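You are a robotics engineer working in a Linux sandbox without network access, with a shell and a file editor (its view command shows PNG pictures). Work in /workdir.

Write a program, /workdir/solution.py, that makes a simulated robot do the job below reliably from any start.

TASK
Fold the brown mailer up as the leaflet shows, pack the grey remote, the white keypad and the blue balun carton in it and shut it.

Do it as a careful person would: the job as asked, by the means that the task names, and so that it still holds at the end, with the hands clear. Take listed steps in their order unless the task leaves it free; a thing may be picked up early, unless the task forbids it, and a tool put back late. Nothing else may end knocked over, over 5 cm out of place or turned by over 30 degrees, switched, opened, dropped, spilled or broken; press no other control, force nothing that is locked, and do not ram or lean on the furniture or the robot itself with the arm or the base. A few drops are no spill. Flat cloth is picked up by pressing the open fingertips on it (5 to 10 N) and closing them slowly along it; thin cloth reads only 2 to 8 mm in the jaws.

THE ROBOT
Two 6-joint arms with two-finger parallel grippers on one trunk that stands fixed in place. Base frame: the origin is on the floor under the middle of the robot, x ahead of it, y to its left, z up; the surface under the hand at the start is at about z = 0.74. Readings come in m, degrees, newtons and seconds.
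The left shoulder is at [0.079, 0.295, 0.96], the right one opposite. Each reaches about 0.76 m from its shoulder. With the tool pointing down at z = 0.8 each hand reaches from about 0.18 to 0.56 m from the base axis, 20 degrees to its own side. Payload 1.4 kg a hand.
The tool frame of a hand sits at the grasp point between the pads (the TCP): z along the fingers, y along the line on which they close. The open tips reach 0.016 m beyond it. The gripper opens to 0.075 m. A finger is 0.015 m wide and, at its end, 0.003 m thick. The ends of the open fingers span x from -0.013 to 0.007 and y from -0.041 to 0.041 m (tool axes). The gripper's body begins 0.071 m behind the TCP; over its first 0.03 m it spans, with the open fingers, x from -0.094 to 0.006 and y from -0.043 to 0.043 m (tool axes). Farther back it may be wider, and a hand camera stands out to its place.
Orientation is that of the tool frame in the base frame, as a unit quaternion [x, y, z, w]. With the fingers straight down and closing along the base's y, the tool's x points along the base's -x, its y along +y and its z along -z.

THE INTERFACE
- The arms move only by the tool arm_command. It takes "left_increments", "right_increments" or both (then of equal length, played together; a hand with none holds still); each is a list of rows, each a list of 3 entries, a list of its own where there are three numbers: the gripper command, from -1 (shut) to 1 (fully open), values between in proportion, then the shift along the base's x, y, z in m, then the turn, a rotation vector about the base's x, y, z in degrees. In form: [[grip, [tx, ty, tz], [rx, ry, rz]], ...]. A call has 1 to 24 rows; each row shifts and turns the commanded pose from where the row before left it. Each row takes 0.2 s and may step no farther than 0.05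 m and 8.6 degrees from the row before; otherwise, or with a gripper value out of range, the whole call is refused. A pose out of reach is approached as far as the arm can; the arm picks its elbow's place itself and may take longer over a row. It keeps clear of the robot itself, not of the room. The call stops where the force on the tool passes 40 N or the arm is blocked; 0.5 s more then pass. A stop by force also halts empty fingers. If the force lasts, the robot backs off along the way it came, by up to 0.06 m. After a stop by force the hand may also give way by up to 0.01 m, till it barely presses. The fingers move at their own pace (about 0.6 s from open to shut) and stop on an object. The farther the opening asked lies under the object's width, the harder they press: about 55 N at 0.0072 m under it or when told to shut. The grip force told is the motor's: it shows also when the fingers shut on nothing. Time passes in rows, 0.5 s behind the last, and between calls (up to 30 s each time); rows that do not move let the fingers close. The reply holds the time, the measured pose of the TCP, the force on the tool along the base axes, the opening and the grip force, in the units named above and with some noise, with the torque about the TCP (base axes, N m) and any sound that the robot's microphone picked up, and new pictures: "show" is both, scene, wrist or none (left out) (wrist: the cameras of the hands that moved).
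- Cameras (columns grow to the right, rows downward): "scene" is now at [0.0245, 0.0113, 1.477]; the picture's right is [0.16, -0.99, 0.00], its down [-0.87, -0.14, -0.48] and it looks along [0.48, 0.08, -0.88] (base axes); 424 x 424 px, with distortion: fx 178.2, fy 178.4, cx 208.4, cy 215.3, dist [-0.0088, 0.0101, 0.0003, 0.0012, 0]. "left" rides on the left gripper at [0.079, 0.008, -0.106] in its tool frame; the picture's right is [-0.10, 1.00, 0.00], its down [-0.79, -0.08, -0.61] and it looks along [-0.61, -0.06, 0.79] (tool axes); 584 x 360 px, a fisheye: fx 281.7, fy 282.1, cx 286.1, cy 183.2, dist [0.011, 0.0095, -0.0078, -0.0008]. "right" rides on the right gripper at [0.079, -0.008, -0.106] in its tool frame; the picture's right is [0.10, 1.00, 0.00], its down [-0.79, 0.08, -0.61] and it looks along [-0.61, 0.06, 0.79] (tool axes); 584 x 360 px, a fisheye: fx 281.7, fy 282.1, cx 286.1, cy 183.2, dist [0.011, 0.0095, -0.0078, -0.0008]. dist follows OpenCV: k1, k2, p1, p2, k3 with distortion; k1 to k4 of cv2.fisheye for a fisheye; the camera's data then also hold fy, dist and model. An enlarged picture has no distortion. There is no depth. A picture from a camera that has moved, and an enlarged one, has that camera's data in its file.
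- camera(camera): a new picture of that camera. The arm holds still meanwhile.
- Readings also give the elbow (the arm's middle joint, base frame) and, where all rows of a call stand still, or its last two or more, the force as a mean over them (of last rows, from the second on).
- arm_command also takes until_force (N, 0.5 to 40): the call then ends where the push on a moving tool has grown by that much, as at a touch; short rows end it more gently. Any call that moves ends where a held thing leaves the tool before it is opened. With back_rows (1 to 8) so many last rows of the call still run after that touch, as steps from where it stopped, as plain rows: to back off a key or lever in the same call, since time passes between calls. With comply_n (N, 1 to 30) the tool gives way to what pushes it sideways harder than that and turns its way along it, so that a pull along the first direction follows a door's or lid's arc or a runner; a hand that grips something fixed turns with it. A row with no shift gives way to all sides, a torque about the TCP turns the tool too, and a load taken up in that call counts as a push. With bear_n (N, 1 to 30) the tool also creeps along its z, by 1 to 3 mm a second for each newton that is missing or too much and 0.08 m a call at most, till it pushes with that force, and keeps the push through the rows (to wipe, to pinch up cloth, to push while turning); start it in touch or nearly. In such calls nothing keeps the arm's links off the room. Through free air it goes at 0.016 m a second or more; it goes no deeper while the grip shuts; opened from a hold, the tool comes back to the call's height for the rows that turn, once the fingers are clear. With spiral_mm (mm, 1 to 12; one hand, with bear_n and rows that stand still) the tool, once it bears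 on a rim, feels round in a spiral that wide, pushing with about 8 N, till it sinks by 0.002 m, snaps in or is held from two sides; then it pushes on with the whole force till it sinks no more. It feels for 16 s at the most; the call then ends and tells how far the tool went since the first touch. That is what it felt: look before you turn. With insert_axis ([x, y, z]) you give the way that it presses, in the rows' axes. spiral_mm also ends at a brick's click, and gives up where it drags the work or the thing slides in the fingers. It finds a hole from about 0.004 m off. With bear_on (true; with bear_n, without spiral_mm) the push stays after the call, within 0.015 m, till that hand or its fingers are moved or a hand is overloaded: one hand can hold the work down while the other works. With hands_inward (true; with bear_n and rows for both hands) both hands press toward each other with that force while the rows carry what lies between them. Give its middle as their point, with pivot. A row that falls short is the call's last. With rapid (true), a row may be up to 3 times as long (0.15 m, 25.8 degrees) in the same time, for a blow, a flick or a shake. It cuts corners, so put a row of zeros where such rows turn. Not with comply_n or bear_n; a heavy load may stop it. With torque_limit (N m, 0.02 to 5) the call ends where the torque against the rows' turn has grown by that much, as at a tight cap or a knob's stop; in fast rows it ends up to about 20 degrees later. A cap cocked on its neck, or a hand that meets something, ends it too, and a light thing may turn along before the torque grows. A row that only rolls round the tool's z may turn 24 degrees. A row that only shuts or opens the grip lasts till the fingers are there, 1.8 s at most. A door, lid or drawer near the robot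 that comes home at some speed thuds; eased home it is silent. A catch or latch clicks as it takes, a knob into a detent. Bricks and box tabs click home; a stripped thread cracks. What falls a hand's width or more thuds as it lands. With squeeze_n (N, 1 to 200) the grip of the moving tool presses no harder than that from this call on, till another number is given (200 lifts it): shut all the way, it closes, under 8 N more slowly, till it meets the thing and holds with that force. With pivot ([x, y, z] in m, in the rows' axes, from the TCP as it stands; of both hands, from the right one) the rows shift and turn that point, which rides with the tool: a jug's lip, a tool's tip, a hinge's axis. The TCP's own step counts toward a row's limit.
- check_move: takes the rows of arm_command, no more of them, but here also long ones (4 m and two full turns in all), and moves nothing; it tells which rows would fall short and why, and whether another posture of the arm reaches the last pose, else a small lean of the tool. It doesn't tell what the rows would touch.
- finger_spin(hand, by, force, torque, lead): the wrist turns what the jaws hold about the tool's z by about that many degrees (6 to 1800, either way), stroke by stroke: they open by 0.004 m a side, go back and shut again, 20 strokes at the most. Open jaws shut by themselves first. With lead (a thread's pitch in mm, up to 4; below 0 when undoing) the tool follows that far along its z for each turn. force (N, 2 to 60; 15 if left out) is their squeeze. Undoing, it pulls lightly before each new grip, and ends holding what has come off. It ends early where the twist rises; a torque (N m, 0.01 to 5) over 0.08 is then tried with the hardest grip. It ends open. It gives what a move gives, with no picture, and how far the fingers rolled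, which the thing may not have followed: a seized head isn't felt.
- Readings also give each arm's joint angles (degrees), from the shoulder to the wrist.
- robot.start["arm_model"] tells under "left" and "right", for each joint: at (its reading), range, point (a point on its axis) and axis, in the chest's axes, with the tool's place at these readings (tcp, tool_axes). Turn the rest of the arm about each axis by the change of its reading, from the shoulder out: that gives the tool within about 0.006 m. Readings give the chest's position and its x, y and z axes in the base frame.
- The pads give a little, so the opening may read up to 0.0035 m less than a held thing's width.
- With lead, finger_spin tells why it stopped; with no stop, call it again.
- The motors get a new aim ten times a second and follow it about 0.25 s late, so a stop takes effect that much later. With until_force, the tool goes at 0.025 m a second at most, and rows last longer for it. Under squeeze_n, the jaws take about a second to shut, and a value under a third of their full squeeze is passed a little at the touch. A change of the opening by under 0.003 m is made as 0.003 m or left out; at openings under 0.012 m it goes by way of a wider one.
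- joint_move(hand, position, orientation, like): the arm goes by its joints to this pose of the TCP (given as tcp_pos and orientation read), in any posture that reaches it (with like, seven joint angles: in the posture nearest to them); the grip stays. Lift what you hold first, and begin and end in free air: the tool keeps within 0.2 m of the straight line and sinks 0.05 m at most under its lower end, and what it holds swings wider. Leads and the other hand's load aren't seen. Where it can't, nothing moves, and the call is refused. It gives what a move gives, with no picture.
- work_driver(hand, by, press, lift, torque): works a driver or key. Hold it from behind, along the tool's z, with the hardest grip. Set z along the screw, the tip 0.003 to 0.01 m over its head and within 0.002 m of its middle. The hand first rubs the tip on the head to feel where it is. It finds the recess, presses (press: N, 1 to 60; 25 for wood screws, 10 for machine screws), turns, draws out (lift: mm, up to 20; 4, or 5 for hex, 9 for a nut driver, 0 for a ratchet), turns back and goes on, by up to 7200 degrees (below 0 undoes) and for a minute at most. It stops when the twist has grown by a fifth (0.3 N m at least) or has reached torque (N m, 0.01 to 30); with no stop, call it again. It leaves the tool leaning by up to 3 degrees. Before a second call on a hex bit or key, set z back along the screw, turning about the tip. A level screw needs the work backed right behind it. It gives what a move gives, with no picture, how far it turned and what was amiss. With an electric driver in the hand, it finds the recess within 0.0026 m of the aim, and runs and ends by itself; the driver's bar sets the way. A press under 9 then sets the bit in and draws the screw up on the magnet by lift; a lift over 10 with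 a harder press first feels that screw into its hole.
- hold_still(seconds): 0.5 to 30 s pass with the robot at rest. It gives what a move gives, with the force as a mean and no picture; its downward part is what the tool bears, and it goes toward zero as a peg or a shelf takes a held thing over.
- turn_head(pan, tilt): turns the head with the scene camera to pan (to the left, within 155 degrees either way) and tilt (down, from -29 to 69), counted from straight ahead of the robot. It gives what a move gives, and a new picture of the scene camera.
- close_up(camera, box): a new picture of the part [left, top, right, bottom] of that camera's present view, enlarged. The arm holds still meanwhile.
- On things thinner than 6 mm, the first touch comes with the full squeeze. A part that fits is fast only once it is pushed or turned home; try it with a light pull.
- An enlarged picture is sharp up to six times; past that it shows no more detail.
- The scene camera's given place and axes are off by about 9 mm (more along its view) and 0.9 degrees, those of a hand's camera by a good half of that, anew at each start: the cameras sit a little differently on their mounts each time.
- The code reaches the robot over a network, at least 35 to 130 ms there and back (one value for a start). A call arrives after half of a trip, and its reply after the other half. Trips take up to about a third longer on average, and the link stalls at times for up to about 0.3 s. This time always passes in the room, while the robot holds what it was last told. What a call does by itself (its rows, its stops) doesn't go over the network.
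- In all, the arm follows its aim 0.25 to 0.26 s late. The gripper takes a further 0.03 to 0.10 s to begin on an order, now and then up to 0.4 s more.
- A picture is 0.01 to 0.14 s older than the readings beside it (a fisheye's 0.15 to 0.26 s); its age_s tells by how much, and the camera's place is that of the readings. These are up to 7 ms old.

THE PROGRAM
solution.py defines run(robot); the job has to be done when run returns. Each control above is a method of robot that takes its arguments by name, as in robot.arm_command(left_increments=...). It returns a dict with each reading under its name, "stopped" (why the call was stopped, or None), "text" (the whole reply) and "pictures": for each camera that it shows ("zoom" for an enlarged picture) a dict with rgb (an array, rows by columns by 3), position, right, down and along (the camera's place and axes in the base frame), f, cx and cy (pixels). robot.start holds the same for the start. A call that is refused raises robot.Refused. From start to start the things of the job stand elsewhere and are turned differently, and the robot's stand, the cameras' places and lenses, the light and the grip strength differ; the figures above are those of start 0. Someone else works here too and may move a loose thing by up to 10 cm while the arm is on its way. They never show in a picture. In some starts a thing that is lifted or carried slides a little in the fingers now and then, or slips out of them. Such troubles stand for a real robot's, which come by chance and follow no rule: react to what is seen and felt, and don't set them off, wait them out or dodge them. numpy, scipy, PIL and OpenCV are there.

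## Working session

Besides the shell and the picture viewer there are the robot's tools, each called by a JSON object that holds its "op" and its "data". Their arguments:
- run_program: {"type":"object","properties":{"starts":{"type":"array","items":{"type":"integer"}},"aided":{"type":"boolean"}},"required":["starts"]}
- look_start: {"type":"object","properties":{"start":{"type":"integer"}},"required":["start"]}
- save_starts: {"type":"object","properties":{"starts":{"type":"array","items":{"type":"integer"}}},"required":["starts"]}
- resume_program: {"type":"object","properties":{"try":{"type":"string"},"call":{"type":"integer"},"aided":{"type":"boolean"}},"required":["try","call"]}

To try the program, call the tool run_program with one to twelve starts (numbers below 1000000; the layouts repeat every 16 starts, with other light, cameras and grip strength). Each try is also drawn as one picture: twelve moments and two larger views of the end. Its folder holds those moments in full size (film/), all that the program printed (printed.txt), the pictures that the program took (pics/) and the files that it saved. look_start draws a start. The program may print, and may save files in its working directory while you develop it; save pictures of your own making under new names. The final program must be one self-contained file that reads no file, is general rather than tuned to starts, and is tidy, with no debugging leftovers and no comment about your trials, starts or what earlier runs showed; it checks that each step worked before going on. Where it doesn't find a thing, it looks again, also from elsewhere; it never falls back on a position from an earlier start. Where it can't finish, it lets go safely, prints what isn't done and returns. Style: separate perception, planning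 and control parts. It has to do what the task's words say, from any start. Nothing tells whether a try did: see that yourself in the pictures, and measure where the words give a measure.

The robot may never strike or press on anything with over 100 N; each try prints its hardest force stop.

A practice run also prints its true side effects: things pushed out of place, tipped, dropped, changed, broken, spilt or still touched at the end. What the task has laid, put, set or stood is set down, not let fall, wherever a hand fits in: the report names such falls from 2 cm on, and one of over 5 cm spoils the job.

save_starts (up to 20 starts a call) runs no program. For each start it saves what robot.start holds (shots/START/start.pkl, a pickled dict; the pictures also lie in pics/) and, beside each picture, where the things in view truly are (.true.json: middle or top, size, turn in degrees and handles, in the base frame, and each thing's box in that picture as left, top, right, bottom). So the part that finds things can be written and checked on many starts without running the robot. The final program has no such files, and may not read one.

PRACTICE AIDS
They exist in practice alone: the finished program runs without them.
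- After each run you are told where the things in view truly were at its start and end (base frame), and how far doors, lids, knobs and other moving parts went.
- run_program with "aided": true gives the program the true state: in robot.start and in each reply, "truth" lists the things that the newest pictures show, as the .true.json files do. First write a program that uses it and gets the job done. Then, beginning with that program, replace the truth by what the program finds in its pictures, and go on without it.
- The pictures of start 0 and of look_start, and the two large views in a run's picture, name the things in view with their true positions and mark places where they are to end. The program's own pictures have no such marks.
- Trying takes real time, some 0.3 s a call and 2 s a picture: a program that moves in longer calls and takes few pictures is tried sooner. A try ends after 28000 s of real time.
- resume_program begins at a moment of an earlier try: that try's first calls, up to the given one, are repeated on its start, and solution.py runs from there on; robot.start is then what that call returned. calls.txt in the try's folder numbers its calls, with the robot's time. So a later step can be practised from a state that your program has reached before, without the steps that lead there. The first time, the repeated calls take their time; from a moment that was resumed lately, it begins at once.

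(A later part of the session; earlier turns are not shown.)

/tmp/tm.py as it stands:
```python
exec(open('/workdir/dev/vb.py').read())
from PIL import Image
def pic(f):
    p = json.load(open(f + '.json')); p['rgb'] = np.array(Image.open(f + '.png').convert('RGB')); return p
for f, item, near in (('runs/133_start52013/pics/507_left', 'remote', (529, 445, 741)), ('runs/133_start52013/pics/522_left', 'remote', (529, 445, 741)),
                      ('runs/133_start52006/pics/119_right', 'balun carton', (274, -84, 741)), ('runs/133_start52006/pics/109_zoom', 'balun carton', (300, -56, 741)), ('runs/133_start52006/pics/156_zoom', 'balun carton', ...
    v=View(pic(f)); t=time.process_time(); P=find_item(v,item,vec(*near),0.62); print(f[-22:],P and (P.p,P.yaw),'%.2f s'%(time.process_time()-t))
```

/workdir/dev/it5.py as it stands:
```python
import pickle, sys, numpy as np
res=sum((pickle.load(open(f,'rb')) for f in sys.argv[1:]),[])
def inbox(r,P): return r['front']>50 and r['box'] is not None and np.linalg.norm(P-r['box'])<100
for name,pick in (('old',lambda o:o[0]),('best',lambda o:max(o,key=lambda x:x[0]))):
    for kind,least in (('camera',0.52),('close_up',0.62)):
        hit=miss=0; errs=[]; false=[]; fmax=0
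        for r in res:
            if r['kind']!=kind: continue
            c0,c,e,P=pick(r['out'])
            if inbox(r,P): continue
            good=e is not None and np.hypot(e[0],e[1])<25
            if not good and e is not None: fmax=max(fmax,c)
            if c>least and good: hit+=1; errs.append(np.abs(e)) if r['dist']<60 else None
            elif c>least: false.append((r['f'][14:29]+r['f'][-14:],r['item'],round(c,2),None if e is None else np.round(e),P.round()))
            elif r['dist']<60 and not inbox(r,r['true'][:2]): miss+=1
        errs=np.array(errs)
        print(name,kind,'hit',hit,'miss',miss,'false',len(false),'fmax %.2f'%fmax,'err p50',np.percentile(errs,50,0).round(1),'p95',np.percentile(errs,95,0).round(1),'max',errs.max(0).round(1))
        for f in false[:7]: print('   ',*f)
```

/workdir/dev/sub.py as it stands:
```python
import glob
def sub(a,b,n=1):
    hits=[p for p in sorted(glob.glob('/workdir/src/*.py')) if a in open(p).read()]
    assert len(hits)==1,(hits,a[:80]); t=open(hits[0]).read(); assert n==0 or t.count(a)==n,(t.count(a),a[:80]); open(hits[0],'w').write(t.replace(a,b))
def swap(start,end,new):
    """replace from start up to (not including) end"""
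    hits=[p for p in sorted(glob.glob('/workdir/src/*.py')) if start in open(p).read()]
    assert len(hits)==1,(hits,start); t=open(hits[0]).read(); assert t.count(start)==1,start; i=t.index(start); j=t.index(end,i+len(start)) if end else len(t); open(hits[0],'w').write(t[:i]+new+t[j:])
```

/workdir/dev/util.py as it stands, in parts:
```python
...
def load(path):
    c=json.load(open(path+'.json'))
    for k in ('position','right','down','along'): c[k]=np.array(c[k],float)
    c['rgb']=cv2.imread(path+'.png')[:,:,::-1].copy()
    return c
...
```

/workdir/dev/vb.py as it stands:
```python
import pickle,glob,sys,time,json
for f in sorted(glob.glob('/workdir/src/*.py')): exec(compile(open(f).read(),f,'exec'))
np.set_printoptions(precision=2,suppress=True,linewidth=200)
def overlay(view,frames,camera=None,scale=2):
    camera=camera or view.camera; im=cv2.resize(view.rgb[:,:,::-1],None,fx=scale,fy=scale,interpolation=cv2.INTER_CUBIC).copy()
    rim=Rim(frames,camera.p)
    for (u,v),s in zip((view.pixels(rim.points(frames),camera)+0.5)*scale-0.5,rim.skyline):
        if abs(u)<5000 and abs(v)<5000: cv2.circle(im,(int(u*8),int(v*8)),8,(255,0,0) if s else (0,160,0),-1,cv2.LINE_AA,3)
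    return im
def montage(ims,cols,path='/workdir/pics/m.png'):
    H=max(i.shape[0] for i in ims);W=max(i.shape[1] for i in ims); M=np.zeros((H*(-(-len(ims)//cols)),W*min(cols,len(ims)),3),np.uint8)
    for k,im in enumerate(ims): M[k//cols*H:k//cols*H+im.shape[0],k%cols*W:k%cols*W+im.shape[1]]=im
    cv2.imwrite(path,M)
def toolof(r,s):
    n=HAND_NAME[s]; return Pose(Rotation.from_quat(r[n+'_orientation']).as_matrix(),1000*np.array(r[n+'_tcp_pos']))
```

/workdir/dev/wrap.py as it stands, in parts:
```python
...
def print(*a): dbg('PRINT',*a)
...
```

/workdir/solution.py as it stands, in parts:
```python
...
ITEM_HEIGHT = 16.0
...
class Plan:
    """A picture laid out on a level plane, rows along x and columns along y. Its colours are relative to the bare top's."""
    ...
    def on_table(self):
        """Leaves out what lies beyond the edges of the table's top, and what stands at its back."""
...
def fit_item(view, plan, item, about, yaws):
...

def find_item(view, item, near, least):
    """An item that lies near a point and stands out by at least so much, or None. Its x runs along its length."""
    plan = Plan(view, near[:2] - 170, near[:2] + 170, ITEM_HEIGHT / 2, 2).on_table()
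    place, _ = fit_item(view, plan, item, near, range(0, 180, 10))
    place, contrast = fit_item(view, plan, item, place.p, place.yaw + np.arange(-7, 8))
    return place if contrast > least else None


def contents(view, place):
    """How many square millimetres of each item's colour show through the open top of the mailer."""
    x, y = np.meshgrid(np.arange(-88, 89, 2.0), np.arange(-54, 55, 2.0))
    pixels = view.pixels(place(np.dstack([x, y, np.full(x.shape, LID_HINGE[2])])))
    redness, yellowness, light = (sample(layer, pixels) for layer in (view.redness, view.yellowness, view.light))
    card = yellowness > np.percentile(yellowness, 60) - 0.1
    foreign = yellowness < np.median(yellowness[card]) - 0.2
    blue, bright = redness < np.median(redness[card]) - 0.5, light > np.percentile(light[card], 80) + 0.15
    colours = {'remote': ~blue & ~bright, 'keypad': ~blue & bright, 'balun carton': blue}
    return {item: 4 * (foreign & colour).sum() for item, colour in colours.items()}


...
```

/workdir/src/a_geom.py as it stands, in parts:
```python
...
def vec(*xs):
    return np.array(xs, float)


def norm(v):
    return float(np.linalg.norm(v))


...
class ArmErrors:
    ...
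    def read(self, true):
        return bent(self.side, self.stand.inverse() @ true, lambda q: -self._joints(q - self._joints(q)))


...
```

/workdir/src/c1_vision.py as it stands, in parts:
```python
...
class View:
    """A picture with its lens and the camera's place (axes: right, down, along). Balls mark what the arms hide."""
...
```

```bash
cd /workdir && python3 - <<'EOF'
s=open('dev/it5.py').read()
s=s.replace("(('old',lambda o:o[0]),('best',lambda o:max(o,key=lambda x:x[0])))","(('best02',lambda o:max(o[::2],key=lambda x:x[0])),('first02',lambda o:o[0] if o[0][1]>least else o[2]))")
open('dev/it5.py','w').write(s)
EOF
python3 dev/it5.py /tmp/r1.pkl | cut -c1-200; python3 - <<'EOF'
import pickle,numpy as np
res=pickle.load(open('/tmp/r1.pkl','rb'))
for r in res:
    if r['dist']<60 and r['out'][0][1]<0.66 and not (r['front']>50 and r['box'] is not None and np.linalg.norm(r['true'][:2]-r['box'])<100):
        print(r['f'][14:],r['item'],r['true'][:2].round(),[round(o[1],2) for o in r['out']])
EOF
```

```text
best02 camera hit 155 miss 3 false 9 fmax 0.71 err p50 [1.8 1.8 0.5] p95 [5.1 4.9 1.9] max [11.4  7.5  2.9]
    124_start167/pis/058_left.png remote 0.71 [ 36. 141.  53.] [308. 118.]
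    124_start172/pis/056_left.png keypad 0.56 [-136.  288.  -83.] [ 288. -124.]
    127_start181/pis/058_left.png remote 0.57 [  68. -233.  -40.] [268. 111.]
    127_start184/pis/056_left.png remote 0.64 [-148. -106.   20.] [350. 133.]
    127_start187/pi/508_right.png balun carton 0.54 [31.  0. 49.] [ 515. -508.]
    127_start187/pi/546_right.png balun carton 0.52 [ 26.  -6. -88.] [ 521. -512.]
    127_start188/pis/057_left.png keypad 0.53 [-135.  286.  -83.] [ 291. -128.]
best02 close_up hit 338 miss 1 false 0 fmax 0.61 err p50 [1.3 1.1 0.9] p95 [4.6 5.6 6.3] max [6.5 6.6 6.5]
first02 camera hit 155 miss 3 false 9 fmax 0.71 err p50 [1.9 1.7 0.5] p95 [5.1 4.9 1.9] max [11.4  7.5  2.9]
    124_start167/pis/058_left.png remote 0.71 [ 36. 141.  53.] [308. 118.]
    124_start172/pis/056_left.png keypad 0.56 [-136.  288.  -83.] [ 288. -124.]
    127_start181/pis/058_left.png remote 0.57 [  68. -233.  -40.] [268. 111.]
    127_start184/pis/056_left.png remote 0.64 [-148. -106.   20.] [350. 133.]
    127_start187/pi/508_right.png balun carton 0.54 [31.  0. 49.] [ 515. -508.]
    127_start187/pi/546_right.png balun carton 0.52 [ 26.  -6. -88.] [ 521. -512.]
    127_start188/pis/057_left.png keypad 0.53 [-135.  286.  -83.] [ 291. -128.]
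first02 close_up hit 338 miss 1 false 0 fmax 0.61 err p50 [1.3 1.1 1.1] p95 [3.7 5.6 6.3] max [6.5 6.6 6.5]
124_start161/pics/479_right.png keypad [ 275. -478.] [0.58, 0.58, 0.58]
124_start164/pics/560_right.png keypad [ 329. -413.] [0.54, 0.54, 0.54]
124_start167/pics/083_right.png keypad [ 347. -300.] [0.61, 0.61, 0.61]
124_start167/pics/507_right.png keypad [ 314. -341.] [0.57, 0.57, 0.57]
124_start173/pics/476_right.png keypad [ 536. -260.] [0.39, 0.44, 0.0]
124_start173/pics/503_right.png keypad [ 536. -268.] [0.59, 0.59, 0.07]
124_start175/pics/592_right.png keypad [ 460. -445.] [0.6, 0.6, 0.6]
127_start178/pics/536_right.png keypad [ 504. -309.] [0.59, 0.59, 0.59]
127_start178/pics/564_zoom.png balun carton [ 589. -157.] [0.5, 0.5, 0.45]
127_start181/pics/111_right.png keypad [ 473. -294.] [0.62, 0.62, 0.0]
127_start181/pics/486_right.png keypad [ 520. -306.] [0.59, 0.59, 0.0]
127_start184/pics/459_right.png keypad [ 326. -359.] [0.53, 0.53, 0.53]
127_start185/pics/512_right.png keypad [ 502. -498.] [0.52, 0.37, 0.3]
127_start185/pics/540_right.png keypad [ 504. -506.] [0.61, 0.61, 0.48]
127_start187/pics/546_right.png keypad [ 530. -368.] [0.36, 0.36, 0.36]
127_start187/pics/573_right.png keypad [ 539. -369.] [0.6, 0.6, 0.6]
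127_start188/pics/557_right.png keypad [ 505. -362.] [0.6, 0.6, 0.6]
127_start190/pics/083_left.png remote [478. 275.] [0.62, 0.62, 0.62]
127_start190/pics/560_right.png keypad [ 386. -379.] [0.53, 0.53, 0.53]
127_start191/pics/531_right.png keypad [ 371. -423.] [0.57, 0.57, 0.57]
```

```bash
cd /workdir && python3 - <<'EOF'
exec(open('/workdir/dev/sub.py').read())
swap("def find_item(view, item, near, least):","def contents(view, place):",'''def find_item(view, item, near, least):
    """An item that lies near a point and stands out by at least so much, or None. Its x runs along its length.
    Card may fill most of a close view; a second, stricter reading allows for that."""
    for percentile, needed in ((35, least), (10, 0.75)):
        plan = Plan(view, near[:2] - 170, near[:2] + 170, ITEM_HEIGHT / 2, 2, percentile).on_table()
        place, _ = fit_item(view, plan, item, near, range(0, 180, 10))
        place, contrast = fit_item(view, plan, item, place.p, place.yaw + np.arange(-7, 8))
        if contrast > needed:
            return place
    return None


''')
EOF
python3 /tmp/tm.py; cat src/*.py > solution.py; python3 -m py_compile solution.py && python3 dev/unused.py; diff solution.py final_v1.py | grep -c '^[<>]'; cp solution.py final_v2.py
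```

```text
art52013/pics/507_left None 0.52 s
art52013/pics/522_left None 0.50 s
rt52006/pics/119_right (array([268., -62., 740.]), np.float64(76.0)) 0.46 s
art52006/pics/109_zoom None 0.47 s
art52006/pics/156_zoom None 0.46 s
unused def run
22
```

{"op": "run_program", "data": {"starts": [52013,52006]}}

```text
start 52013: the program ran to its end; ended at 1221 s after 666 calls; force stops 1, the hardest at 40 N; side effects: none; picture: runs/134_start52013/film.png
truly, at the start (base frame, m): brown mailer middle [0.365, 0.071, 0.741], turned -107.0 degrees; grey remote middle [0.529, 0.445, 0.748], turned 85.0 degrees; brown mailer inside top [0.369, 0.069, 0.743], turned -107.0 degrees; white keypad middle [0.533, -0.254, 0.748], turned -65.0 degrees; blue balun carton middle [0.399, -0.394, 0.748], turned 171.0 degrees; brown mailer front wall middle [0.279, 0.098, 0.741], turned to 0.0 degrees (shut 90.0, open 0.0); brown mailer left front ear middle [0.316, 0.212, 0.741], turned to -0.0 degrees (shut 90.0, open 0.0); brown mailer left outer wall middle [0.404, 0.197, 0.741], turned to -0.0 degrees (shut 90.0, open 0.0); brown mailer right inner wall middle [0.303, -0.125, 0.741], turned to 0.0 degrees (shut 90.0, open 0.0); brown mailer right front ear middle [0.244, -0.017, 0.741], turned to -0.0 degrees (shut 90.0, open 0.0); brown mailer left wall top middle [0.415, 0.232, 0.741], turned to 0.0 degrees (shut 90.0, open 0.0); brown mailer right wall top middle [0.314, -0.09, 0.741], turned to 0.0 degrees (shut 90.0, open 0.0); brown mailer back wall middle [0.451, 0.044, 0.741], turned to -0.0 degrees (shut 90.0, open 0.0); brown mailer right outer wall middle [0.325, -0.055, 0.741], turned to -0.0 degrees (shut 90.0, open 0.0); brown mailer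 left back ear middle [0.485, 0.159, 0.741], turned to 0.0 degrees (shut 90.0, open 0.0); brown mailer left inner wall middle [0.426, 0.266, 0.741], turned to 0.0 degrees (shut 90.0, open 0.0)
truly, at the end (base frame, m): brown mailer middle [0.374, -0.013, 0.741], turned -104.0 degrees; brown mailer right wall top middle [0.351, -0.105, 0.808], turned to 91.4 degrees (shut 90.0, open 0.0); brown mailer right outer wall middle [0.35, -0.108, 0.775], turned to 89.6 degrees (shut 90.0, open 0.0); brown mailer right front ear middle [0.32, -0.098, 0.774], turned to 89.5 degrees (shut 90.0, open 0.0); brown mailer right inner wall middle [0.352, -0.102, 0.775], turned to 88.0 degrees (shut 90.0, open 0.0); brown mailer right lid wing middle [0.354, -0.098, 0.782], turned to 90.2 degrees (shut 90.0, open 0.0); brown mailer left wall top middle [0.396, 0.08, 0.809], turned to 88.6 degrees (shut 90.0, open 0.0); brown mailer left front ear middle [0.365, 0.087, 0.774], turned to 89.5 degrees (shut 90.0, open 0.0); brown mailer left outer wall middle [0.397, 0.083, 0.775], turned to 89.6 degrees (shut 90.0, open 0.0); brown mailer left inner wall middle [0.395, 0.076, 0.776], turned to 90.7 degrees (shut 90.0, open 0.0); brown mailer left lid wing middle [0.396, 0.072, 0.782], turned to 89.1 degrees (shut 90.0, open 0.0); emitter middle [0.438, -0.58, 0.763], turned -90.0 degrees; ribbed block middle [0.438, -0.58, 0.748], turned -90.0 degrees; brown mailer lid middle [0.374, -0.013, 0.806], turned to 91.3 degrees (shut 90.0, open 0.0); brown mailer front wall middle [0.318, 0.001, 0.775], turned to 89.4 degrees (shut 90.0, open 0.0); brown mailer tuck flap middle [0.321, 0.0, 0.774], turned to 88.3 degrees (shut 90.0, open 0.0)
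truly, parts that move: brown mailer front wall turns from 90 (shut) to 0 (open) degrees: 0 at the start, 0 to 122 on the way, 89.4 at the end; brown mailer left front ear turns from 90 (shut) to 0 (open) degrees: -0 at the start, -0 to 155.7 on the way, 89.5 at the end; brown mailer left outer wall turns from 90 (shut) to 0 (open) degrees: -0 at the start, -0 to 90.4 on the way, 89.6 at the end; brown mailer right inner wall turns from 90 (shut) to 0 (open) degrees: 0 at the start, 0 to 105.1 on the way, 88 at the end; brown mailer right front ear turns from 90 (shut) to 0 (open) degrees: -0 at the start, -0.1 to 154.7 on the way, 89.5 at the end; brown mailer left wall top turns from 90 (shut) to 0 (open) degrees: 0 at the start, -0.2 to 93.4 on the way, 88.6 at the end; brown mailer right wall top turns from 90 (shut) to 0 (open) degrees: 0 at the start, -0.9 to 99.4 on the way, 91.4 at the end; brown mailer back wall turns from 90 (shut) to 0 (open) degrees: -0 at the start, -0 to 92.4 on the way, 90.9 at the end
Setback, the front folded: the front edge slipped off the finger
The mailer is folded, packed and shut.

start 52006: the program ran to its end; ended at 1175 s after 666 calls; force stops 1, the hardest at 40 N; side effects: none; picture: runs/134_start52006/film.png
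truly, at the start (base frame, m): brown mailer middle [0.486, 0.005, 0.741], turned 62.0 degrees; grey remote middle [0.34, 0.325, 0.748], turned 15.0 degrees; brown mailer inside top [0.482, 0.007, 0.743], turned 62.0 degrees; white keypad middle [0.478, -0.392, 0.748], turned 78.0 degrees; blue balun carton middle [0.274, -0.084, 0.748], turned -14.0 degrees; brown mailer left inner wall middle [0.391, -0.177, 0.741], turned to 0.0 degrees (shut 90.0, open 0.0); brown mailer left wall top middle [0.407, -0.145, 0.741], turned to 0.0 degrees (shut 90.0, open 0.0); brown mailer left outer wall middle [0.425, -0.112, 0.741], turned to -0.0 degrees (shut 90.0, open 0.0); brown mailer left back ear middle [0.352, -0.06, 0.741], turned to 0.0 degrees (shut 90.0, open 0.0); brown mailer left front ear middle [0.509, -0.143, 0.741], turned to -0.0 degrees (shut 90.0, open 0.0); brown mailer tuck flap middle [0.253, 0.127, 0.741], turned to -0.0 degrees (shut 90.0, open 0.0); brown mailer lid middle [0.328, 0.088, 0.741], turned to -0.0 degrees (shut 90.0, open 0.0); brown mailer left lid wing middle [0.276, -0.011, 0.741], turned to 0.0 degrees (shut 90.0, open 0.0); brown mailer right lid wing middle [0.38, 0.187, 0.741], turned to 0.0 degrees (shut 90.0, open 0.0); brown mailer back wall middle [0.406, 0.047, 0.741], turned to -0.0 degrees (shut 90.0, open 0.0); brown mailer front wall middle [0.565, -0.037, 0.741], turned to 0.0 degrees (shut 90.0, open 0.0)
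truly, at the end (base frame, m): brown mailer middle [0.403, -0.025, 0.741], turned -103.0 degrees; brown mailer right wall top middle [0.38, -0.118, 0.808], turned to 91.3 degrees (shut 90.0, open 0.0); brown mailer right outer wall middle [0.38, -0.121, 0.775], turned to 89.6 degrees (shut 90.0, open 0.0); brown mailer right front ear middle [0.35, -0.11, 0.774], turned to 89.5 degrees (shut 90.0, open 0.0); brown mailer right inner wall middle [0.381, -0.114, 0.775], turned to 88.1 degrees (shut 90.0, open 0.0); brown mailer right lid wing middle [0.384, -0.108, 0.781], turned to 94.1 degrees (shut 90.0, open 0.0); brown mailer left wall top middle [0.425, 0.068, 0.809], turned to 88.1 degrees (shut 90.0, open 0.0); brown mailer left front ear middle [0.394, 0.075, 0.774], turned to 89.5 degrees (shut 90.0, open 0.0); brown mailer left outer wall middle [0.426, 0.071, 0.775], turned to 89.6 degrees (shut 90.0, open 0.0); brown mailer left inner wall middle [0.424, 0.064, 0.776], turned to 91.3 degrees (shut 90.0, open 0.0); brown mailer left lid wing middle [0.424, 0.059, 0.781], turned to 91.1 degrees (shut 90.0, open 0.0); brown mailer lid middle [0.403, -0.025, 0.806], turned to 91.5 degrees (shut 90.0, open 0.0); brown mailer front wall middle [0.347, -0.012, 0.775], turned to 89.4 degrees (shut 90.0, open 0.0); brown mailer tuck flap middle [0.35, -0.012, 0.774], turned to 88.1 degrees (shut 90.0, open 0.0); brown mailer back wall middle [0.457, -0.038, 0.775], turned to 90.9 degrees (shut 90.0, open 0.0); emitter middle [0.438, -0.63, 0.763], turned -90.0 degrees
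truly, parts that move: brown mailer left inner wall turns from 90 (shut) to 0 (open) degrees: 0 at the start, 0 to 109.4 on the way, 91.3 at the end; brown mailer left wall top turns from 90 (shut) to 0 (open) degrees: 0 at the start, 0 to 98 on the way, 88.1 at the end; brown mailer left outer wall turns from 90 (shut) to 0 (open) degrees: -0 at the start, -0 to 90.4 on the way, 89.6 at the end; brown mailer left back ear turns from 90 (shut) to 0 (open) degrees: 0 at the start, -17.6 to 147.2 on the way, 89.5 at the end; brown mailer left front ear turns from 90 (shut) to 0 (open) degrees: -0 at the start, -0.1 to 152 on the way, 89.5 at the end; brown mailer tuck flap turns from 90 (shut) to 0 (open) degrees: -0 at the start, -0 to 123.9 on the way, 88.1 at the end; brown mailer lid turns from 90 (shut) to 0 (open) degrees: -0 at the start, -5.6 to 91.5 on the way, 91.5 at the end; brown mailer left lid wing turns from 90 (shut) to 0 (open) degrees: 0 at the start, 0 to 155.4 on the way, 91.1 at the end
The mailer is folded, packed and shut.
```

```bash
cd /workdir && cat > /tmp/tm2.py <<'EOF'
exec(open('/workdir/dev/vb.py').read())
from PIL import Image
def pic(f):
    p = json.load(open(f + '.json')); p['rgb'] = np.array(Image.open(f + '.png').convert('RGB')); return p
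for n in ('119_right','142_right','109_zoom','122_zoom','133_zoom','156_zoom'):
    v=View(pic('runs/133_start52006/pics/'+n)); near=vec(300,-56,741); item='balun carton'
    plan = Plan(v, near[:2] - 170, near[:2] + 170, ITEM_HEIGHT / 2, 2, 10).on_table()
    place, _ = fit_item(v, plan, item, near, range(0, 180, 10)); place,c=fit_item(v, plan, item, place.p, place.yaw + np.arange(-7, 8)); print(n,round(c,2),end='; ')
print()
res=pickle.load(open('/tmp/r1.pkl','rb'))
for kind in ('camera','close_up'):
    print(kind,sorted([(round(r['out'][2][1],2),r['f'][-13:],r['item']) for r in res if r['kind']==kind and r['out'][2][1]>r['out'][0][1]+0.02 and (r['out'][2][2] is None or np.hypot(*r['out'][2][2][:2])>25) and not (r['front']>50 and np.linalg.norm(r['out'][2][3]-r['box'])<100)])[-4:])
EOF
python3 /tmp/tm2.py
```

```text
119_right 0.84; 142_right 0.85; 109_zoom 0.7; 122_zoom 0.7; 133_zoom 0.7; 156_zoom 0.7; 
camera [(0.48, '/056_left.png', 'remote'), (0.57, '/058_left.png', 'remote'), (0.64, '/056_left.png', 'remote'), (0.71, '/058_left.png', 'remote')]
close_up [(0.08, '/148_zoom.png', 'balun carton'), (0.08, '/196_zoom.png', 'balun carton'), (0.08, '/525_zoom.png', 'balun carton'), (0.09, '/064_zoom.png', 'balun carton')]
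```

```bash
cd /workdir && python3 - <<'EOF'
exec(open('/workdir/dev/sub.py').read())
sub("((35, least), (10, 0.75))","((35, least), (10, max(least, 0.65)))")
sub("a second, stricter reading allows for that","a second reading allows for that")
EOF
python3 /tmp/tm.py; cat src/*.py > solution.py; python3 -m py_compile solution.py && python3 dev/unused.py; cp solution.py final_v2.py; grep -n "open(\|pickle\|truth\|import " solution.py
```

```text
art52013/pics/507_left None 0.44 s
art52013/pics/522_left None 0.44 s
rt52006/pics/119_right (array([268., -62., 740.]), np.float64(76.0)) 0.41 s
art52006/pics/109_zoom (array([294., -74., 740.]), np.float64(76.0)) 0.42 s
art52006/pics/156_zoom (array([294., -74., 740.]), np.float64(76.0)) 0.42 s
unused def run
5:import re
6:from itertools import product
8:import cv2
9:import numpy as np
10:from scipy.ndimage import grey_closing
11:from scipy.sparse.csgraph import dijkstra
12:from scipy.spatial import ConvexHull, cKDTree
13:from scipy.spatial.transform import Rotation
```

{"op": "run_program", "data": {"starts": [73008,73009,73010,73011,73014,73015,73017,73018,73019,73020,73021,73022]}}

```text
start 73008: the program ran to its end; ended at 1292 s after 728 calls; force stops 1, the hardest at 40 N; side effects: none; picture: runs/135_start73008/film.png
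truly, at the start (base frame, m): brown mailer middle [0.393, 0.149, 0.741], turned -92.0 degrees; grey remote middle [0.303, 0.374, 0.748], turned -168.0 degrees; brown mailer inside top [0.397, 0.148, 0.743], turned -92.0 degrees; white keypad middle [0.37, -0.263, 0.748], turned -90.0 degrees; blue balun carton middle [0.577, -0.225, 0.748], turned 12.0 degrees; brown mailer left front ear middle [0.308, 0.271, 0.741], turned to -0.0 degrees (shut 90.0, open 0.0); brown mailer front wall middle [0.304, 0.151, 0.741], turned to 0.0 degrees (shut 90.0, open 0.0); brown mailer right front ear middle [0.301, 0.031, 0.741], turned to -0.0 degrees (shut 90.0, open 0.0); brown mailer left outer wall middle [0.397, 0.28, 0.741], turned to -0.0 degrees (shut 90.0, open 0.0); brown mailer left wall top middle [0.399, 0.317, 0.741], turned to 0.0 degrees (shut 90.0, open 0.0); brown mailer right inner wall middle [0.387, -0.056, 0.741], turned to 0.0 degrees (shut 90.0, open 0.0); brown mailer right wall top middle [0.388, -0.02, 0.741], turned to 0.0 degrees (shut 90.0, open 0.0); brown mailer right outer wall middle [0.389, 0.017, 0.741], turned to -0.0 degrees (shut 90.0, open 0.0); brown mailer left inner wall middle [0.4, 0.354, 0.741], turned to 0.0 degrees (shut 90.0, open 0.0); brown mailer left back ear middle [0.486, 0.266, 0.741], turned to 0.0 degrees (shut 90.0, open 0.0); brown mailer back wall middle [0.483, 0.146, 0.741], turned to -0.0 degrees (shut 90.0, open 0.0)
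truly, at the end (base frame, m): brown mailer middle [0.397, -0.021, 0.741], turned -107.0 degrees; brown mailer right wall top middle [0.368, -0.111, 0.808], turned to 90.5 degrees (shut 90.0, open 0.0); brown mailer right outer wall middle [0.367, -0.115, 0.775], turned to 89.6 degrees (shut 90.0, open 0.0); brown mailer right front ear middle [0.338, -0.102, 0.774], turned to 89.5 degrees (shut 90.0, open 0.0); brown mailer right inner wall middle [0.369, -0.108, 0.775], turned to 88.9 degrees (shut 90.0, open 0.0); brown mailer right lid wing middle [0.373, -0.102, 0.782], turned to 94.6 degrees (shut 90.0, open 0.0); brown mailer left front ear middle [0.395, 0.08, 0.774], turned to 89.5 degrees (shut 90.0, open 0.0); brown mailer left wall top middle [0.425, 0.07, 0.809], turned to 88.2 degrees (shut 90.0, open 0.0); brown mailer left outer wall middle [0.426, 0.073, 0.775], turned to 89.6 degrees (shut 90.0, open 0.0); brown mailer left inner wall middle [0.424, 0.067, 0.776], turned to 91.2 degrees (shut 90.0, open 0.0); brown mailer left lid wing middle [0.424, 0.062, 0.781], turned to 89.1 degrees (shut 90.0, open 0.0); emitter middle [0.438, -0.58, 0.763], turned -90.0 degrees; ribbed block middle [0.438, -0.58, 0.748], turned -90.0 degrees; brown mailer lid middle [0.397, -0.021, 0.806], turned to 91.3 degrees (shut 90.0, open 0.0); brown mailer front wall middle [0.342, -0.004, 0.775], turned to 89.3 degrees (shut 90.0, open 0.0); brown mailer tuck flap middle [0.345, -0.004, 0.774], turned to 88.3 degrees (shut 90.0, open 0.0)
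truly, parts that move: brown mailer left front ear turns from 90 (shut) to 0 (open) degrees: -0 at the start, -0.8 to 149.2 on the way, 89.5 at the end; brown mailer front wall turns from 90 (shut) to 0 (open) degrees: 0 at the start, 0 to 133 on the way, 89.3 at the end; brown mailer right front ear turns from 90 (shut) to 0 (open) degrees: -0 at the start, -0.8 to 153.3 on the way, 89.5 at the end; brown mailer left outer wall turns from 90 (shut) to 0 (open) degrees: -0 at the start, -0 to 90.4 on the way, 89.6 at the end; brown mailer left wall top turns from 90 (shut) to 0 (open) degrees: 0 at the start, -0.2 to 94.5 on the way, 88.2 at the end; brown mailer right inner wall turns from 90 (shut) to 0 (open) degrees: 0 at the start, 0 to 109.5 on the way, 88.9 at the end; brown mailer right wall top turns from 90 (shut) to 0 (open) degrees: 0 at the start, -0.9 to 99.5 on the way, 90.5 at the end; brown mailer right outer wall turns from 90 (shut) to 0 (open) degrees: -0 at the start, -0 to 90.4 on the way, 89.6 at the end
Setback, the front folded: stopped in row 9 (left hand): the force on the tool passed its limit at 40 N (the readings are from after the stop); the commanded pose is now the measured one
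The mailer is folded, packed and shut.

start 73009: the program ran to its end; ended at 1057 s after 581 calls; force stops 0; side effects: none; picture: runs/135_start73009/film.png
truly, at the start (base frame, m): brown mailer middle [0.361, -0.109, 0.741], turned -80.0 degrees; grey remote middle [0.474, 0.228, 0.748], turned -175.0 degrees; brown mailer inside top [0.365, -0.108, 0.743], turned -80.0 degrees; white keypad middle [0.28, -0.478, 0.748], turned -37.0 degrees; blue balun carton middle [0.466, -0.414, 0.748], turned 144.0 degrees; brown mailer left front ear middle [0.254, -0.006, 0.741], turned to -0.0 degrees (shut 90.0, open 0.0); brown mailer left outer wall middle [0.339, 0.021, 0.741], turned to -0.0 degrees (shut 90.0, open 0.0); brown mailer left wall top middle [0.333, 0.057, 0.741], turned to 0.0 degrees (shut 90.0, open 0.0); brown mailer left inner wall middle [0.327, 0.093, 0.741], turned to 0.0 degrees (shut 90.0, open 0.0); brown mailer front wall middle [0.273, -0.124, 0.741], turned to 0.0 degrees (shut 90.0, open 0.0); brown mailer left back ear middle [0.429, 0.024, 0.741], turned to 0.0 degrees (shut 90.0, open 0.0); brown mailer right front ear middle [0.294, -0.242, 0.741], turned to -0.0 degrees (shut 90.0, open 0.0); brown mailer right outer wall middle [0.383, -0.239, 0.741], turned to -0.0 degrees (shut 90.0, open 0.0); brown mailer right wall top middle [0.39, -0.276, 0.741], turned to 0.0 degrees (shut 90.0, open 0.0); brown mailer right inner wall middle [0.396, -0.311, 0.741], turned to 0.0 degrees (shut 90.0, open 0.0); brown mailer back wall middle [0.45, -0.094, 0.741], turned to -0.0 degrees (shut 90.0, open 0.0)
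truly, at the end (base frame, m): brown mailer middle [0.391, -0.016, 0.741], turned -106.0 degrees; brown mailer right wall top middle [0.366, -0.108, 0.808], turned to 90.5 degrees (shut 90.0, open 0.0); brown mailer right outer wall middle [0.365, -0.111, 0.775], turned to 89.6 degrees (shut 90.0, open 0.0); brown mailer right front ear middle [0.335, -0.099, 0.774], turned to 89.5 degrees (shut 90.0, open 0.0); brown mailer right inner wall middle [0.367, -0.104, 0.775], turned to 88.9 degrees (shut 90.0, open 0.0); brown mailer right lid wing middle [0.369, -0.098, 0.782], turned to 94.3 degrees (shut 90.0, open 0.0); brown mailer left front ear middle [0.386, 0.084, 0.774], turned to 89.5 degrees (shut 90.0, open 0.0); brown mailer left wall top middle [0.417, 0.076, 0.809], turned to 89.3 degrees (shut 90.0, open 0.0); brown mailer left outer wall middle [0.418, 0.079, 0.775], turned to 89.6 degrees (shut 90.0, open 0.0); brown mailer left inner wall middle [0.416, 0.072, 0.776], turned to 90.1 degrees (shut 90.0, open 0.0); brown mailer left lid wing middle [0.416, 0.067, 0.782], turned to 90.8 degrees (shut 90.0, open 0.0); brown mailer lid middle [0.392, -0.016, 0.807], turned to 90.7 degrees (shut 90.0, open 0.0); brown mailer front wall middle [0.336, -0.001, 0.775], turned to 89.4 degrees (shut 90.0, open 0.0); brown mailer tuck flap middle [0.339, -0.002, 0.775], turned to 88.9 degrees (shut 90.0, open 0.0); brown mailer back wall middle [0.445, -0.031, 0.775], turned to 90.9 degrees (shut 90.0, open 0.0); leaflet middle [0.703, -0.463, 0.873], turned -88.0 degrees
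truly, parts that move: brown mailer left front ear turns from 90 (shut) to 0 (open) degrees: -0 at the start, -0.8 to 154.5 on the way, 89.5 at the end; brown mailer left outer wall turns from 90 (shut) to 0 (open) degrees: -0 at the start, -0 to 90.4 on the way, 89.6 at the end; brown mailer left wall top turns from 90 (shut) to 0 (open) degrees: 0 at the start, -0.9 to 90.4 on the way, 89.3 at the end; brown mailer left inner wall turns from 90 (shut) to 0 (open) degrees: 0 at the start, 0 to 108.3 on the way, 90.1 at the end; brown mailer front wall turns from 90 (shut) to 0 (open) degrees: 0 at the start, 0 to 133.9 on the way, 89.4 at the end; brown mailer left back ear turns from 90 (shut) to 0 (open) degrees: 0 at the start, -11.6 to 145.8 on the way, 89.5 at the end; brown mailer right front ear turns from 90 (shut) to 0 (open) degrees: -0 at the start, -0.8 to 156 on the way, 89.5 at the end; brown mailer right outer wall turns from 90 (shut) to 0 (open) degrees: -0 at the start, -0 to 90.4 on the way, 89.6 at the end
The mailer is folded, packed and shut.

start 73010: the program ran to its end; ended at 1180 s after 656 calls; force stops 0; side effects: none; picture: runs/135_start73010/film.png
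truly, at the start (base frame, m): brown mailer middle [0.438, 0.025, 0.741], turned -75.0 degrees; grey remote middle [0.662, 0.315, 0.748], turned 131.0 degrees; brown mailer inside top [0.442, 0.026, 0.743], turned -75.0 degrees; white keypad middle [0.466, -0.296, 0.748], turned -92.0 degrees; blue balun carton middle [0.656, -0.146, 0.748], turned -147.0 degrees; brown mailer left front ear middle [0.321, 0.117, 0.741], turned to -0.0 degrees (shut 90.0, open 0.0); brown mailer left outer wall middle [0.403, 0.152, 0.741], turned to -0.0 degrees (shut 90.0, open 0.0); brown mailer left wall top middle [0.393, 0.188, 0.741], turned to 0.0 degrees (shut 90.0, open 0.0); brown mailer right front ear middle [0.384, -0.114, 0.741], turned to -0.0 degrees (shut 90.0, open 0.0); brown mailer left inner wall middle [0.384, 0.223, 0.741], turned to 0.0 degrees (shut 90.0, open 0.0); brown mailer front wall middle [0.351, 0.001, 0.741], turned to -0.0 degrees (shut 90.0, open 0.0); brown mailer left back ear middle [0.492, 0.164, 0.741], turned to 0.0 degrees (shut 90.0, open 0.0); brown mailer right outer wall middle [0.473, -0.102, 0.741], turned to -0.0 degrees (shut 90.0, open 0.0); brown mailer right wall top middle [0.483, -0.138, 0.741], turned to 0.0 degrees (shut 90.0, open 0.0); brown mailer right inner wall middle [0.492, -0.173, 0.741], turned to 0.0 degrees (shut 90.0, open 0.0); brown mailer back wall middle [0.525, 0.049, 0.741], turned to -0.0 degrees (shut 90.0, open 0.0)
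truly, at the end (base frame, m): brown mailer middle [0.418, -0.031, 0.741], turned -105.0 degrees; brown mailer right wall top middle [0.393, -0.123, 0.809], turned to 89.8 degrees (shut 90.0, open 0.0); brown mailer right outer wall middle [0.392, -0.126, 0.775], turned to 89.6 degrees (shut 90.0, open 0.0); brown mailer right front ear middle [0.363, -0.114, 0.774], turned to 89.5 degrees (shut 90.0, open 0.0); brown mailer right inner wall middle [0.394, -0.119, 0.776], turned to 89.6 degrees (shut 90.0, open 0.0); brown mailer right lid wing middle [0.397, -0.115, 0.781], turned to 89.3 degrees (shut 90.0, open 0.0); brown mailer left front ear middle [0.412, 0.069, 0.774], turned to 89.5 degrees (shut 90.0, open 0.0); brown mailer left wall top middle [0.443, 0.061, 0.809], turned to 90.2 degrees (shut 90.0, open 0.0); brown mailer left outer wall middle [0.444, 0.064, 0.775], turned to 89.6 degrees (shut 90.0, open 0.0); brown mailer left inner wall middle [0.442, 0.058, 0.776], turned to 89.2 degrees (shut 90.0, open 0.0); brown mailer left lid wing middle [0.442, 0.052, 0.781], turned to 93.0 degrees (shut 90.0, open 0.0); brown mailer lid middle [0.419, -0.031, 0.806], turned to 91.5 degrees (shut 90.0, open 0.0); brown mailer front wall middle [0.363, -0.016, 0.775], turned to 89.4 degrees (shut 90.0, open 0.0); brown mailer tuck flap middle [0.366, -0.017, 0.774], turned to 88.1 degrees (shut 90.0, open 0.0); brown mailer back wall middle [0.472, -0.045, 0.775], turned to 90.9 degrees (shut 90.0, open 0.0); emitter middle [0.538, -0.58, 0.763], turned -90.0 degrees
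truly, parts that move: brown mailer left front ear turns from 90 (shut) to 0 (open) degrees: -0 at the start, -0.4 to 156.6 on the way, 89.5 at the end; brown mailer left outer wall turns from 90 (shut) to 0 (open) degrees: -0 at the start, -0 to 90.5 on the way, 89.6 at the end; brown mailer left wall top turns from 90 (shut) to 0 (open) degrees: 0 at the start, -0.2 to 98.2 on the way, 90.2 at the end; brown mailer right front ear turns from 90 (shut) to 0 (open) degrees: -0 at the start, -0.4 to 151 on the way, 89.5 at the end; brown mailer left inner wall turns from 90 (shut) to 0 (open) degrees: 0 at the start, 0 to 104.3 on the way, 89.2 at the end; brown mailer front wall turns from 90 (shut) to 0 (open) degrees: -0 at the start, -0 to 133.9 on the way, 89.4 at the end; brown mailer left back ear turns from 90 (shut) to 0 (open) degrees: 0 at the start, -19.5 to 149.2 on the way, 89.5 at the end; brown mailer right outer wall turns from 90 (shut) to 0 (open) degrees: -0 at the start, -0 to 90.4 on the way, 89.6 at the end
Setback, the keypad packed: the jaws did not shut across the keypad
The mailer is folded, packed and shut.

start 73011: the program ran to its end; ended at 1086 s after 607 calls; force stops 0; side effects: none; picture: runs/135_start73011/film.png
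truly, at the start (base frame, m): brown mailer middle [0.476, -0.051, 0.741], turned 18.0 degrees; grey remote middle [0.395, 0.393, 0.748], turned -116.0 degrees; brown mailer inside top [0.475, -0.047, 0.743], turned 18.0 degrees; white keypad middle [0.499, -0.242, 0.748], turned -148.0 degrees; blue balun carton middle [0.383, -0.35, 0.748], turned -160.0 degrees; brown mailer left lid wing middle [0.316, 0.086, 0.741], turned to 0.0 degrees (shut 90.0, open 0.0); brown mailer left front ear middle [0.389, -0.172, 0.741], turned to -0.0 degrees (shut 90.0, open 0.0); brown mailer left back ear middle [0.335, -0.003, 0.741], turned to 0.0 degrees (shut 90.0, open 0.0); brown mailer lid middle [0.423, 0.119, 0.741], turned to -0.0 degrees (shut 90.0, open 0.0); brown mailer left inner wall middle [0.281, -0.113, 0.741], turned to 0.0 degrees (shut 90.0, open 0.0); brown mailer left wall top middle [0.315, -0.102, 0.741], turned to 0.0 degrees (shut 90.0, open 0.0); brown mailer left outer wall middle [0.351, -0.091, 0.741], turned to -0.0 degrees (shut 90.0, open 0.0); brown mailer tuck flap middle [0.397, 0.2, 0.741], turned to -0.0 degrees (shut 90.0, open 0.0); brown mailer back wall middle [0.449, 0.035, 0.741], turned to -0.0 degrees (shut 90.0, open 0.0); brown mailer front wall middle [0.504, -0.136, 0.741], turned to 0.0 degrees (shut 90.0, open 0.0); brown mailer right lid wing middle [0.529, 0.153, 0.741], turned to 0.0 degrees (shut 90.0, open 0.0)
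truly, at the end (base frame, m): brown mailer middle [0.396, -0.018, 0.741], turned -107.0 degrees; brown mailer right wall top middle [0.368, -0.109, 0.809], turned to 89.6 degrees (shut 90.0, open 0.0); brown mailer right outer wall middle [0.367, -0.112, 0.775], turned to 89.6 degrees (shut 90.0, open 0.0); brown mailer right front ear middle [0.338, -0.1, 0.774], turned to 89.5 degrees (shut 90.0, open 0.0); brown mailer right inner wall middle [0.37, -0.105, 0.776], turned to 89.8 degrees (shut 90.0, open 0.0); brown mailer right lid wing middle [0.373, -0.1, 0.781], turned to 93.3 degrees (shut 90.0, open 0.0); brown mailer left front ear middle [0.393, 0.082, 0.774], turned to 89.5 degrees (shut 90.0, open 0.0); brown mailer left wall top middle [0.424, 0.073, 0.809], turned to 90.1 degrees (shut 90.0, open 0.0); brown mailer left outer wall middle [0.425, 0.077, 0.775], turned to 89.6 degrees (shut 90.0, open 0.0); brown mailer left inner wall middle [0.423, 0.07, 0.776], turned to 89.3 degrees (shut 90.0, open 0.0); brown mailer left lid wing middle [0.423, 0.065, 0.781], turned to 90.7 degrees (shut 90.0, open 0.0); brown mailer lid middle [0.397, -0.018, 0.806], turned to 91.4 degrees (shut 90.0, open 0.0); brown mailer front wall middle [0.342, -0.001, 0.775], turned to 89.4 degrees (shut 90.0, open 0.0); brown mailer tuck flap middle [0.345, -0.002, 0.774], turned to 88.2 degrees (shut 90.0, open 0.0); brown mailer back wall middle [0.45, -0.034, 0.775], turned to 91.0 degrees (shut 90.0, open 0.0); emitter middle [0.438, -0.63, 0.763], turned -90.0 degrees
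truly, parts that move: brown mailer left lid wing turns from 90 (shut) to 0 (open) degrees: 0 at the start, -0.1 to 155.3 on the way, 90.7 at the end; brown mailer left front ear turns from 90 (shut) to 0 (open) degrees: -0 at the start, -0.8 to 152.5 on the way, 89.5 at the end; brown mailer left back ear turns from 90 (shut) to 0 (open) degrees: 0 at the start, -18.1 to 146.5 on the way, 89.5 at the end; brown mailer lid turns from 90 (shut) to 0 (open) degrees: -0 at the start, -7 to 91.5 on the way, 91.4 at the end; brown mailer left inner wall turns from 90 (shut) to 0 (open) degrees: 0 at the start, -0.1 to 108 on the way, 89.3 at the end; brown mailer left wall top turns from 90 (shut) to 0 (open) degrees: 0 at the start, 0 to 96.2 on the way, 90.1 at the end; brown mailer left outer wall turns from 90 (shut) to 0 (open) degrees: -0 at the start, -0 to 90.4 on the way, 89.6 at the end; brown mailer tuck flap turns from 90 (shut) to 0 (open) degrees: -0 at the start, -0 to 126.6 on the way, 88.2 at the end
The mailer is folded, packed and shut.

start 73014: the program ran to its end; ended at 1134 s after 642 calls; force stops 0; side effects: none; picture: runs/135_start73014/film.png
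truly, at the start (base frame, m): brown mailer middle [0.486, 0.005, 0.741], turned 62.0 degrees; grey remote middle [0.34, 0.325, 0.748], turned 15.0 degrees; brown mailer inside top [0.482, 0.007, 0.743], turned 62.0 degrees; white keypad middle [0.478, -0.392, 0.748], turned 78.0 degrees; blue balun carton middle [0.274, -0.084, 0.748], turned -14.0 degrees; brown mailer lid middle [0.328, 0.088, 0.741], turned to -0.0 degrees (shut 90.0, open 0.0); brown mailer tuck flap middle [0.253, 0.127, 0.741], turned to -0.0 degrees (shut 90.0, open 0.0); brown mailer right lid wing middle [0.38, 0.187, 0.741], turned to 0.0 degrees (shut 90.0, open 0.0); brown mailer left inner wall middle [0.391, -0.177, 0.741], turned to 0.0 degrees (shut 90.0, open 0.0); brown mailer back wall middle [0.406, 0.047, 0.741], turned to -0.0 degrees (shut 90.0, open 0.0); brown mailer left wall top middle [0.407, -0.145, 0.741], turned to 0.0 degrees (shut 90.0, open 0.0); brown mailer left back ear middle [0.352, -0.06, 0.741], turned to 0.0 degrees (shut 90.0, open 0.0); brown mailer left lid wing middle [0.276, -0.011, 0.741], turned to 0.0 degrees (shut 90.0, open 0.0); brown mailer left outer wall middle [0.425, -0.112, 0.741], turned to -0.0 degrees (shut 90.0, open 0.0); brown mailer right back ear middle [0.463, 0.152, 0.741], turned to 0.0 degrees (shut 90.0, open 0.0); brown mailer left front ear middle [0.509, -0.143, 0.741], turned to -0.0 degrees (shut 90.0, open 0.0)
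truly, at the end (base frame, m): brown mailer middle [0.402, -0.02, 0.741], turned -106.0 degrees; brown mailer right wall top middle [0.375, -0.112, 0.808], turned to 90.7 degrees (shut 90.0, open 0.0); brown mailer right outer wall middle [0.375, -0.115, 0.775], turned to 89.6 degrees (shut 90.0, open 0.0); brown mailer right front ear middle [0.345, -0.103, 0.774], turned to 89.5 degrees (shut 90.0, open 0.0); brown mailer right inner wall middle [0.377, -0.108, 0.775], turned to 88.7 degrees (shut 90.0, open 0.0); brown mailer right lid wing middle [0.38, -0.103, 0.781], turned to 93.0 degrees (shut 90.0, open 0.0); brown mailer left front ear middle [0.399, 0.08, 0.774], turned to 89.5 degrees (shut 90.0, open 0.0); brown mailer left wall top middle [0.429, 0.071, 0.809], turned to 89.9 degrees (shut 90.0, open 0.0); brown mailer left outer wall middle [0.43, 0.074, 0.775], turned to 89.6 degrees (shut 90.0, open 0.0); brown mailer left inner wall middle [0.428, 0.067, 0.776], turned to 89.5 degrees (shut 90.0, open 0.0); brown mailer left lid wing middle [0.428, 0.062, 0.781], turned to 91.4 degrees (shut 90.0, open 0.0); brown mailer lid middle [0.403, -0.021, 0.806], turned to 91.4 degrees (shut 90.0, open 0.0); brown mailer front wall middle [0.348, -0.004, 0.775], turned to 89.4 degrees (shut 90.0, open 0.0); emitter middle [0.438, -0.63, 0.763], turned -90.0 degrees; brown mailer tuck flap middle [0.351, -0.005, 0.774], turned to 88.2 degrees (shut 90.0, open 0.0); brown mailer back wall middle [0.456, -0.036, 0.775], turned to 90.9 degrees (shut 90.0, open 0.0)
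truly, parts that move: brown mailer lid turns from 90 (shut) to 0 (open) degrees: -0 at the start, -3.6 to 91.5 on the way, 91.4 at the end; brown mailer tuck flap turns from 90 (shut) to 0 (open) degrees: -0 at the start, -0 to 130 on the way, 88.2 at the end; brown mailer right lid wing turns from 90 (shut) to 0 (open) degrees: 0 at the start, -0.1 to 158.6 on the way, 93 at the end; brown mailer left inner wall turns from 90 (shut) to 0 (open) degrees: 0 at the start, 0 to 110.6 on the way, 89.5 at the end; brown mailer back wall turns from 90 (shut) to 0 (open) degrees: -0 at the start, -0 to 92.4 on the way, 90.9 at the end; brown mailer left wall top turns from 90 (shut) to 0 (open) degrees: 0 at the start, 0 to 97.3 on the way, 89.9 at the end; brown mailer left back ear turns from 90 (shut) to 0 (open) degrees: 0 at the start, -17.6 to 148.1 on the way, 89.5 at the end; brown mailer left lid wing turns from 90 (shut) to 0 (open) degrees: 0 at the start, -0.1 to 155.9 on the way, 91.4 at the end
The mailer is folded, packed and shut.

start 73015: the program ran to its end; ended at 1094 s after 613 calls; force stops 0; side effects: none; picture: runs/135_start73015/film.png
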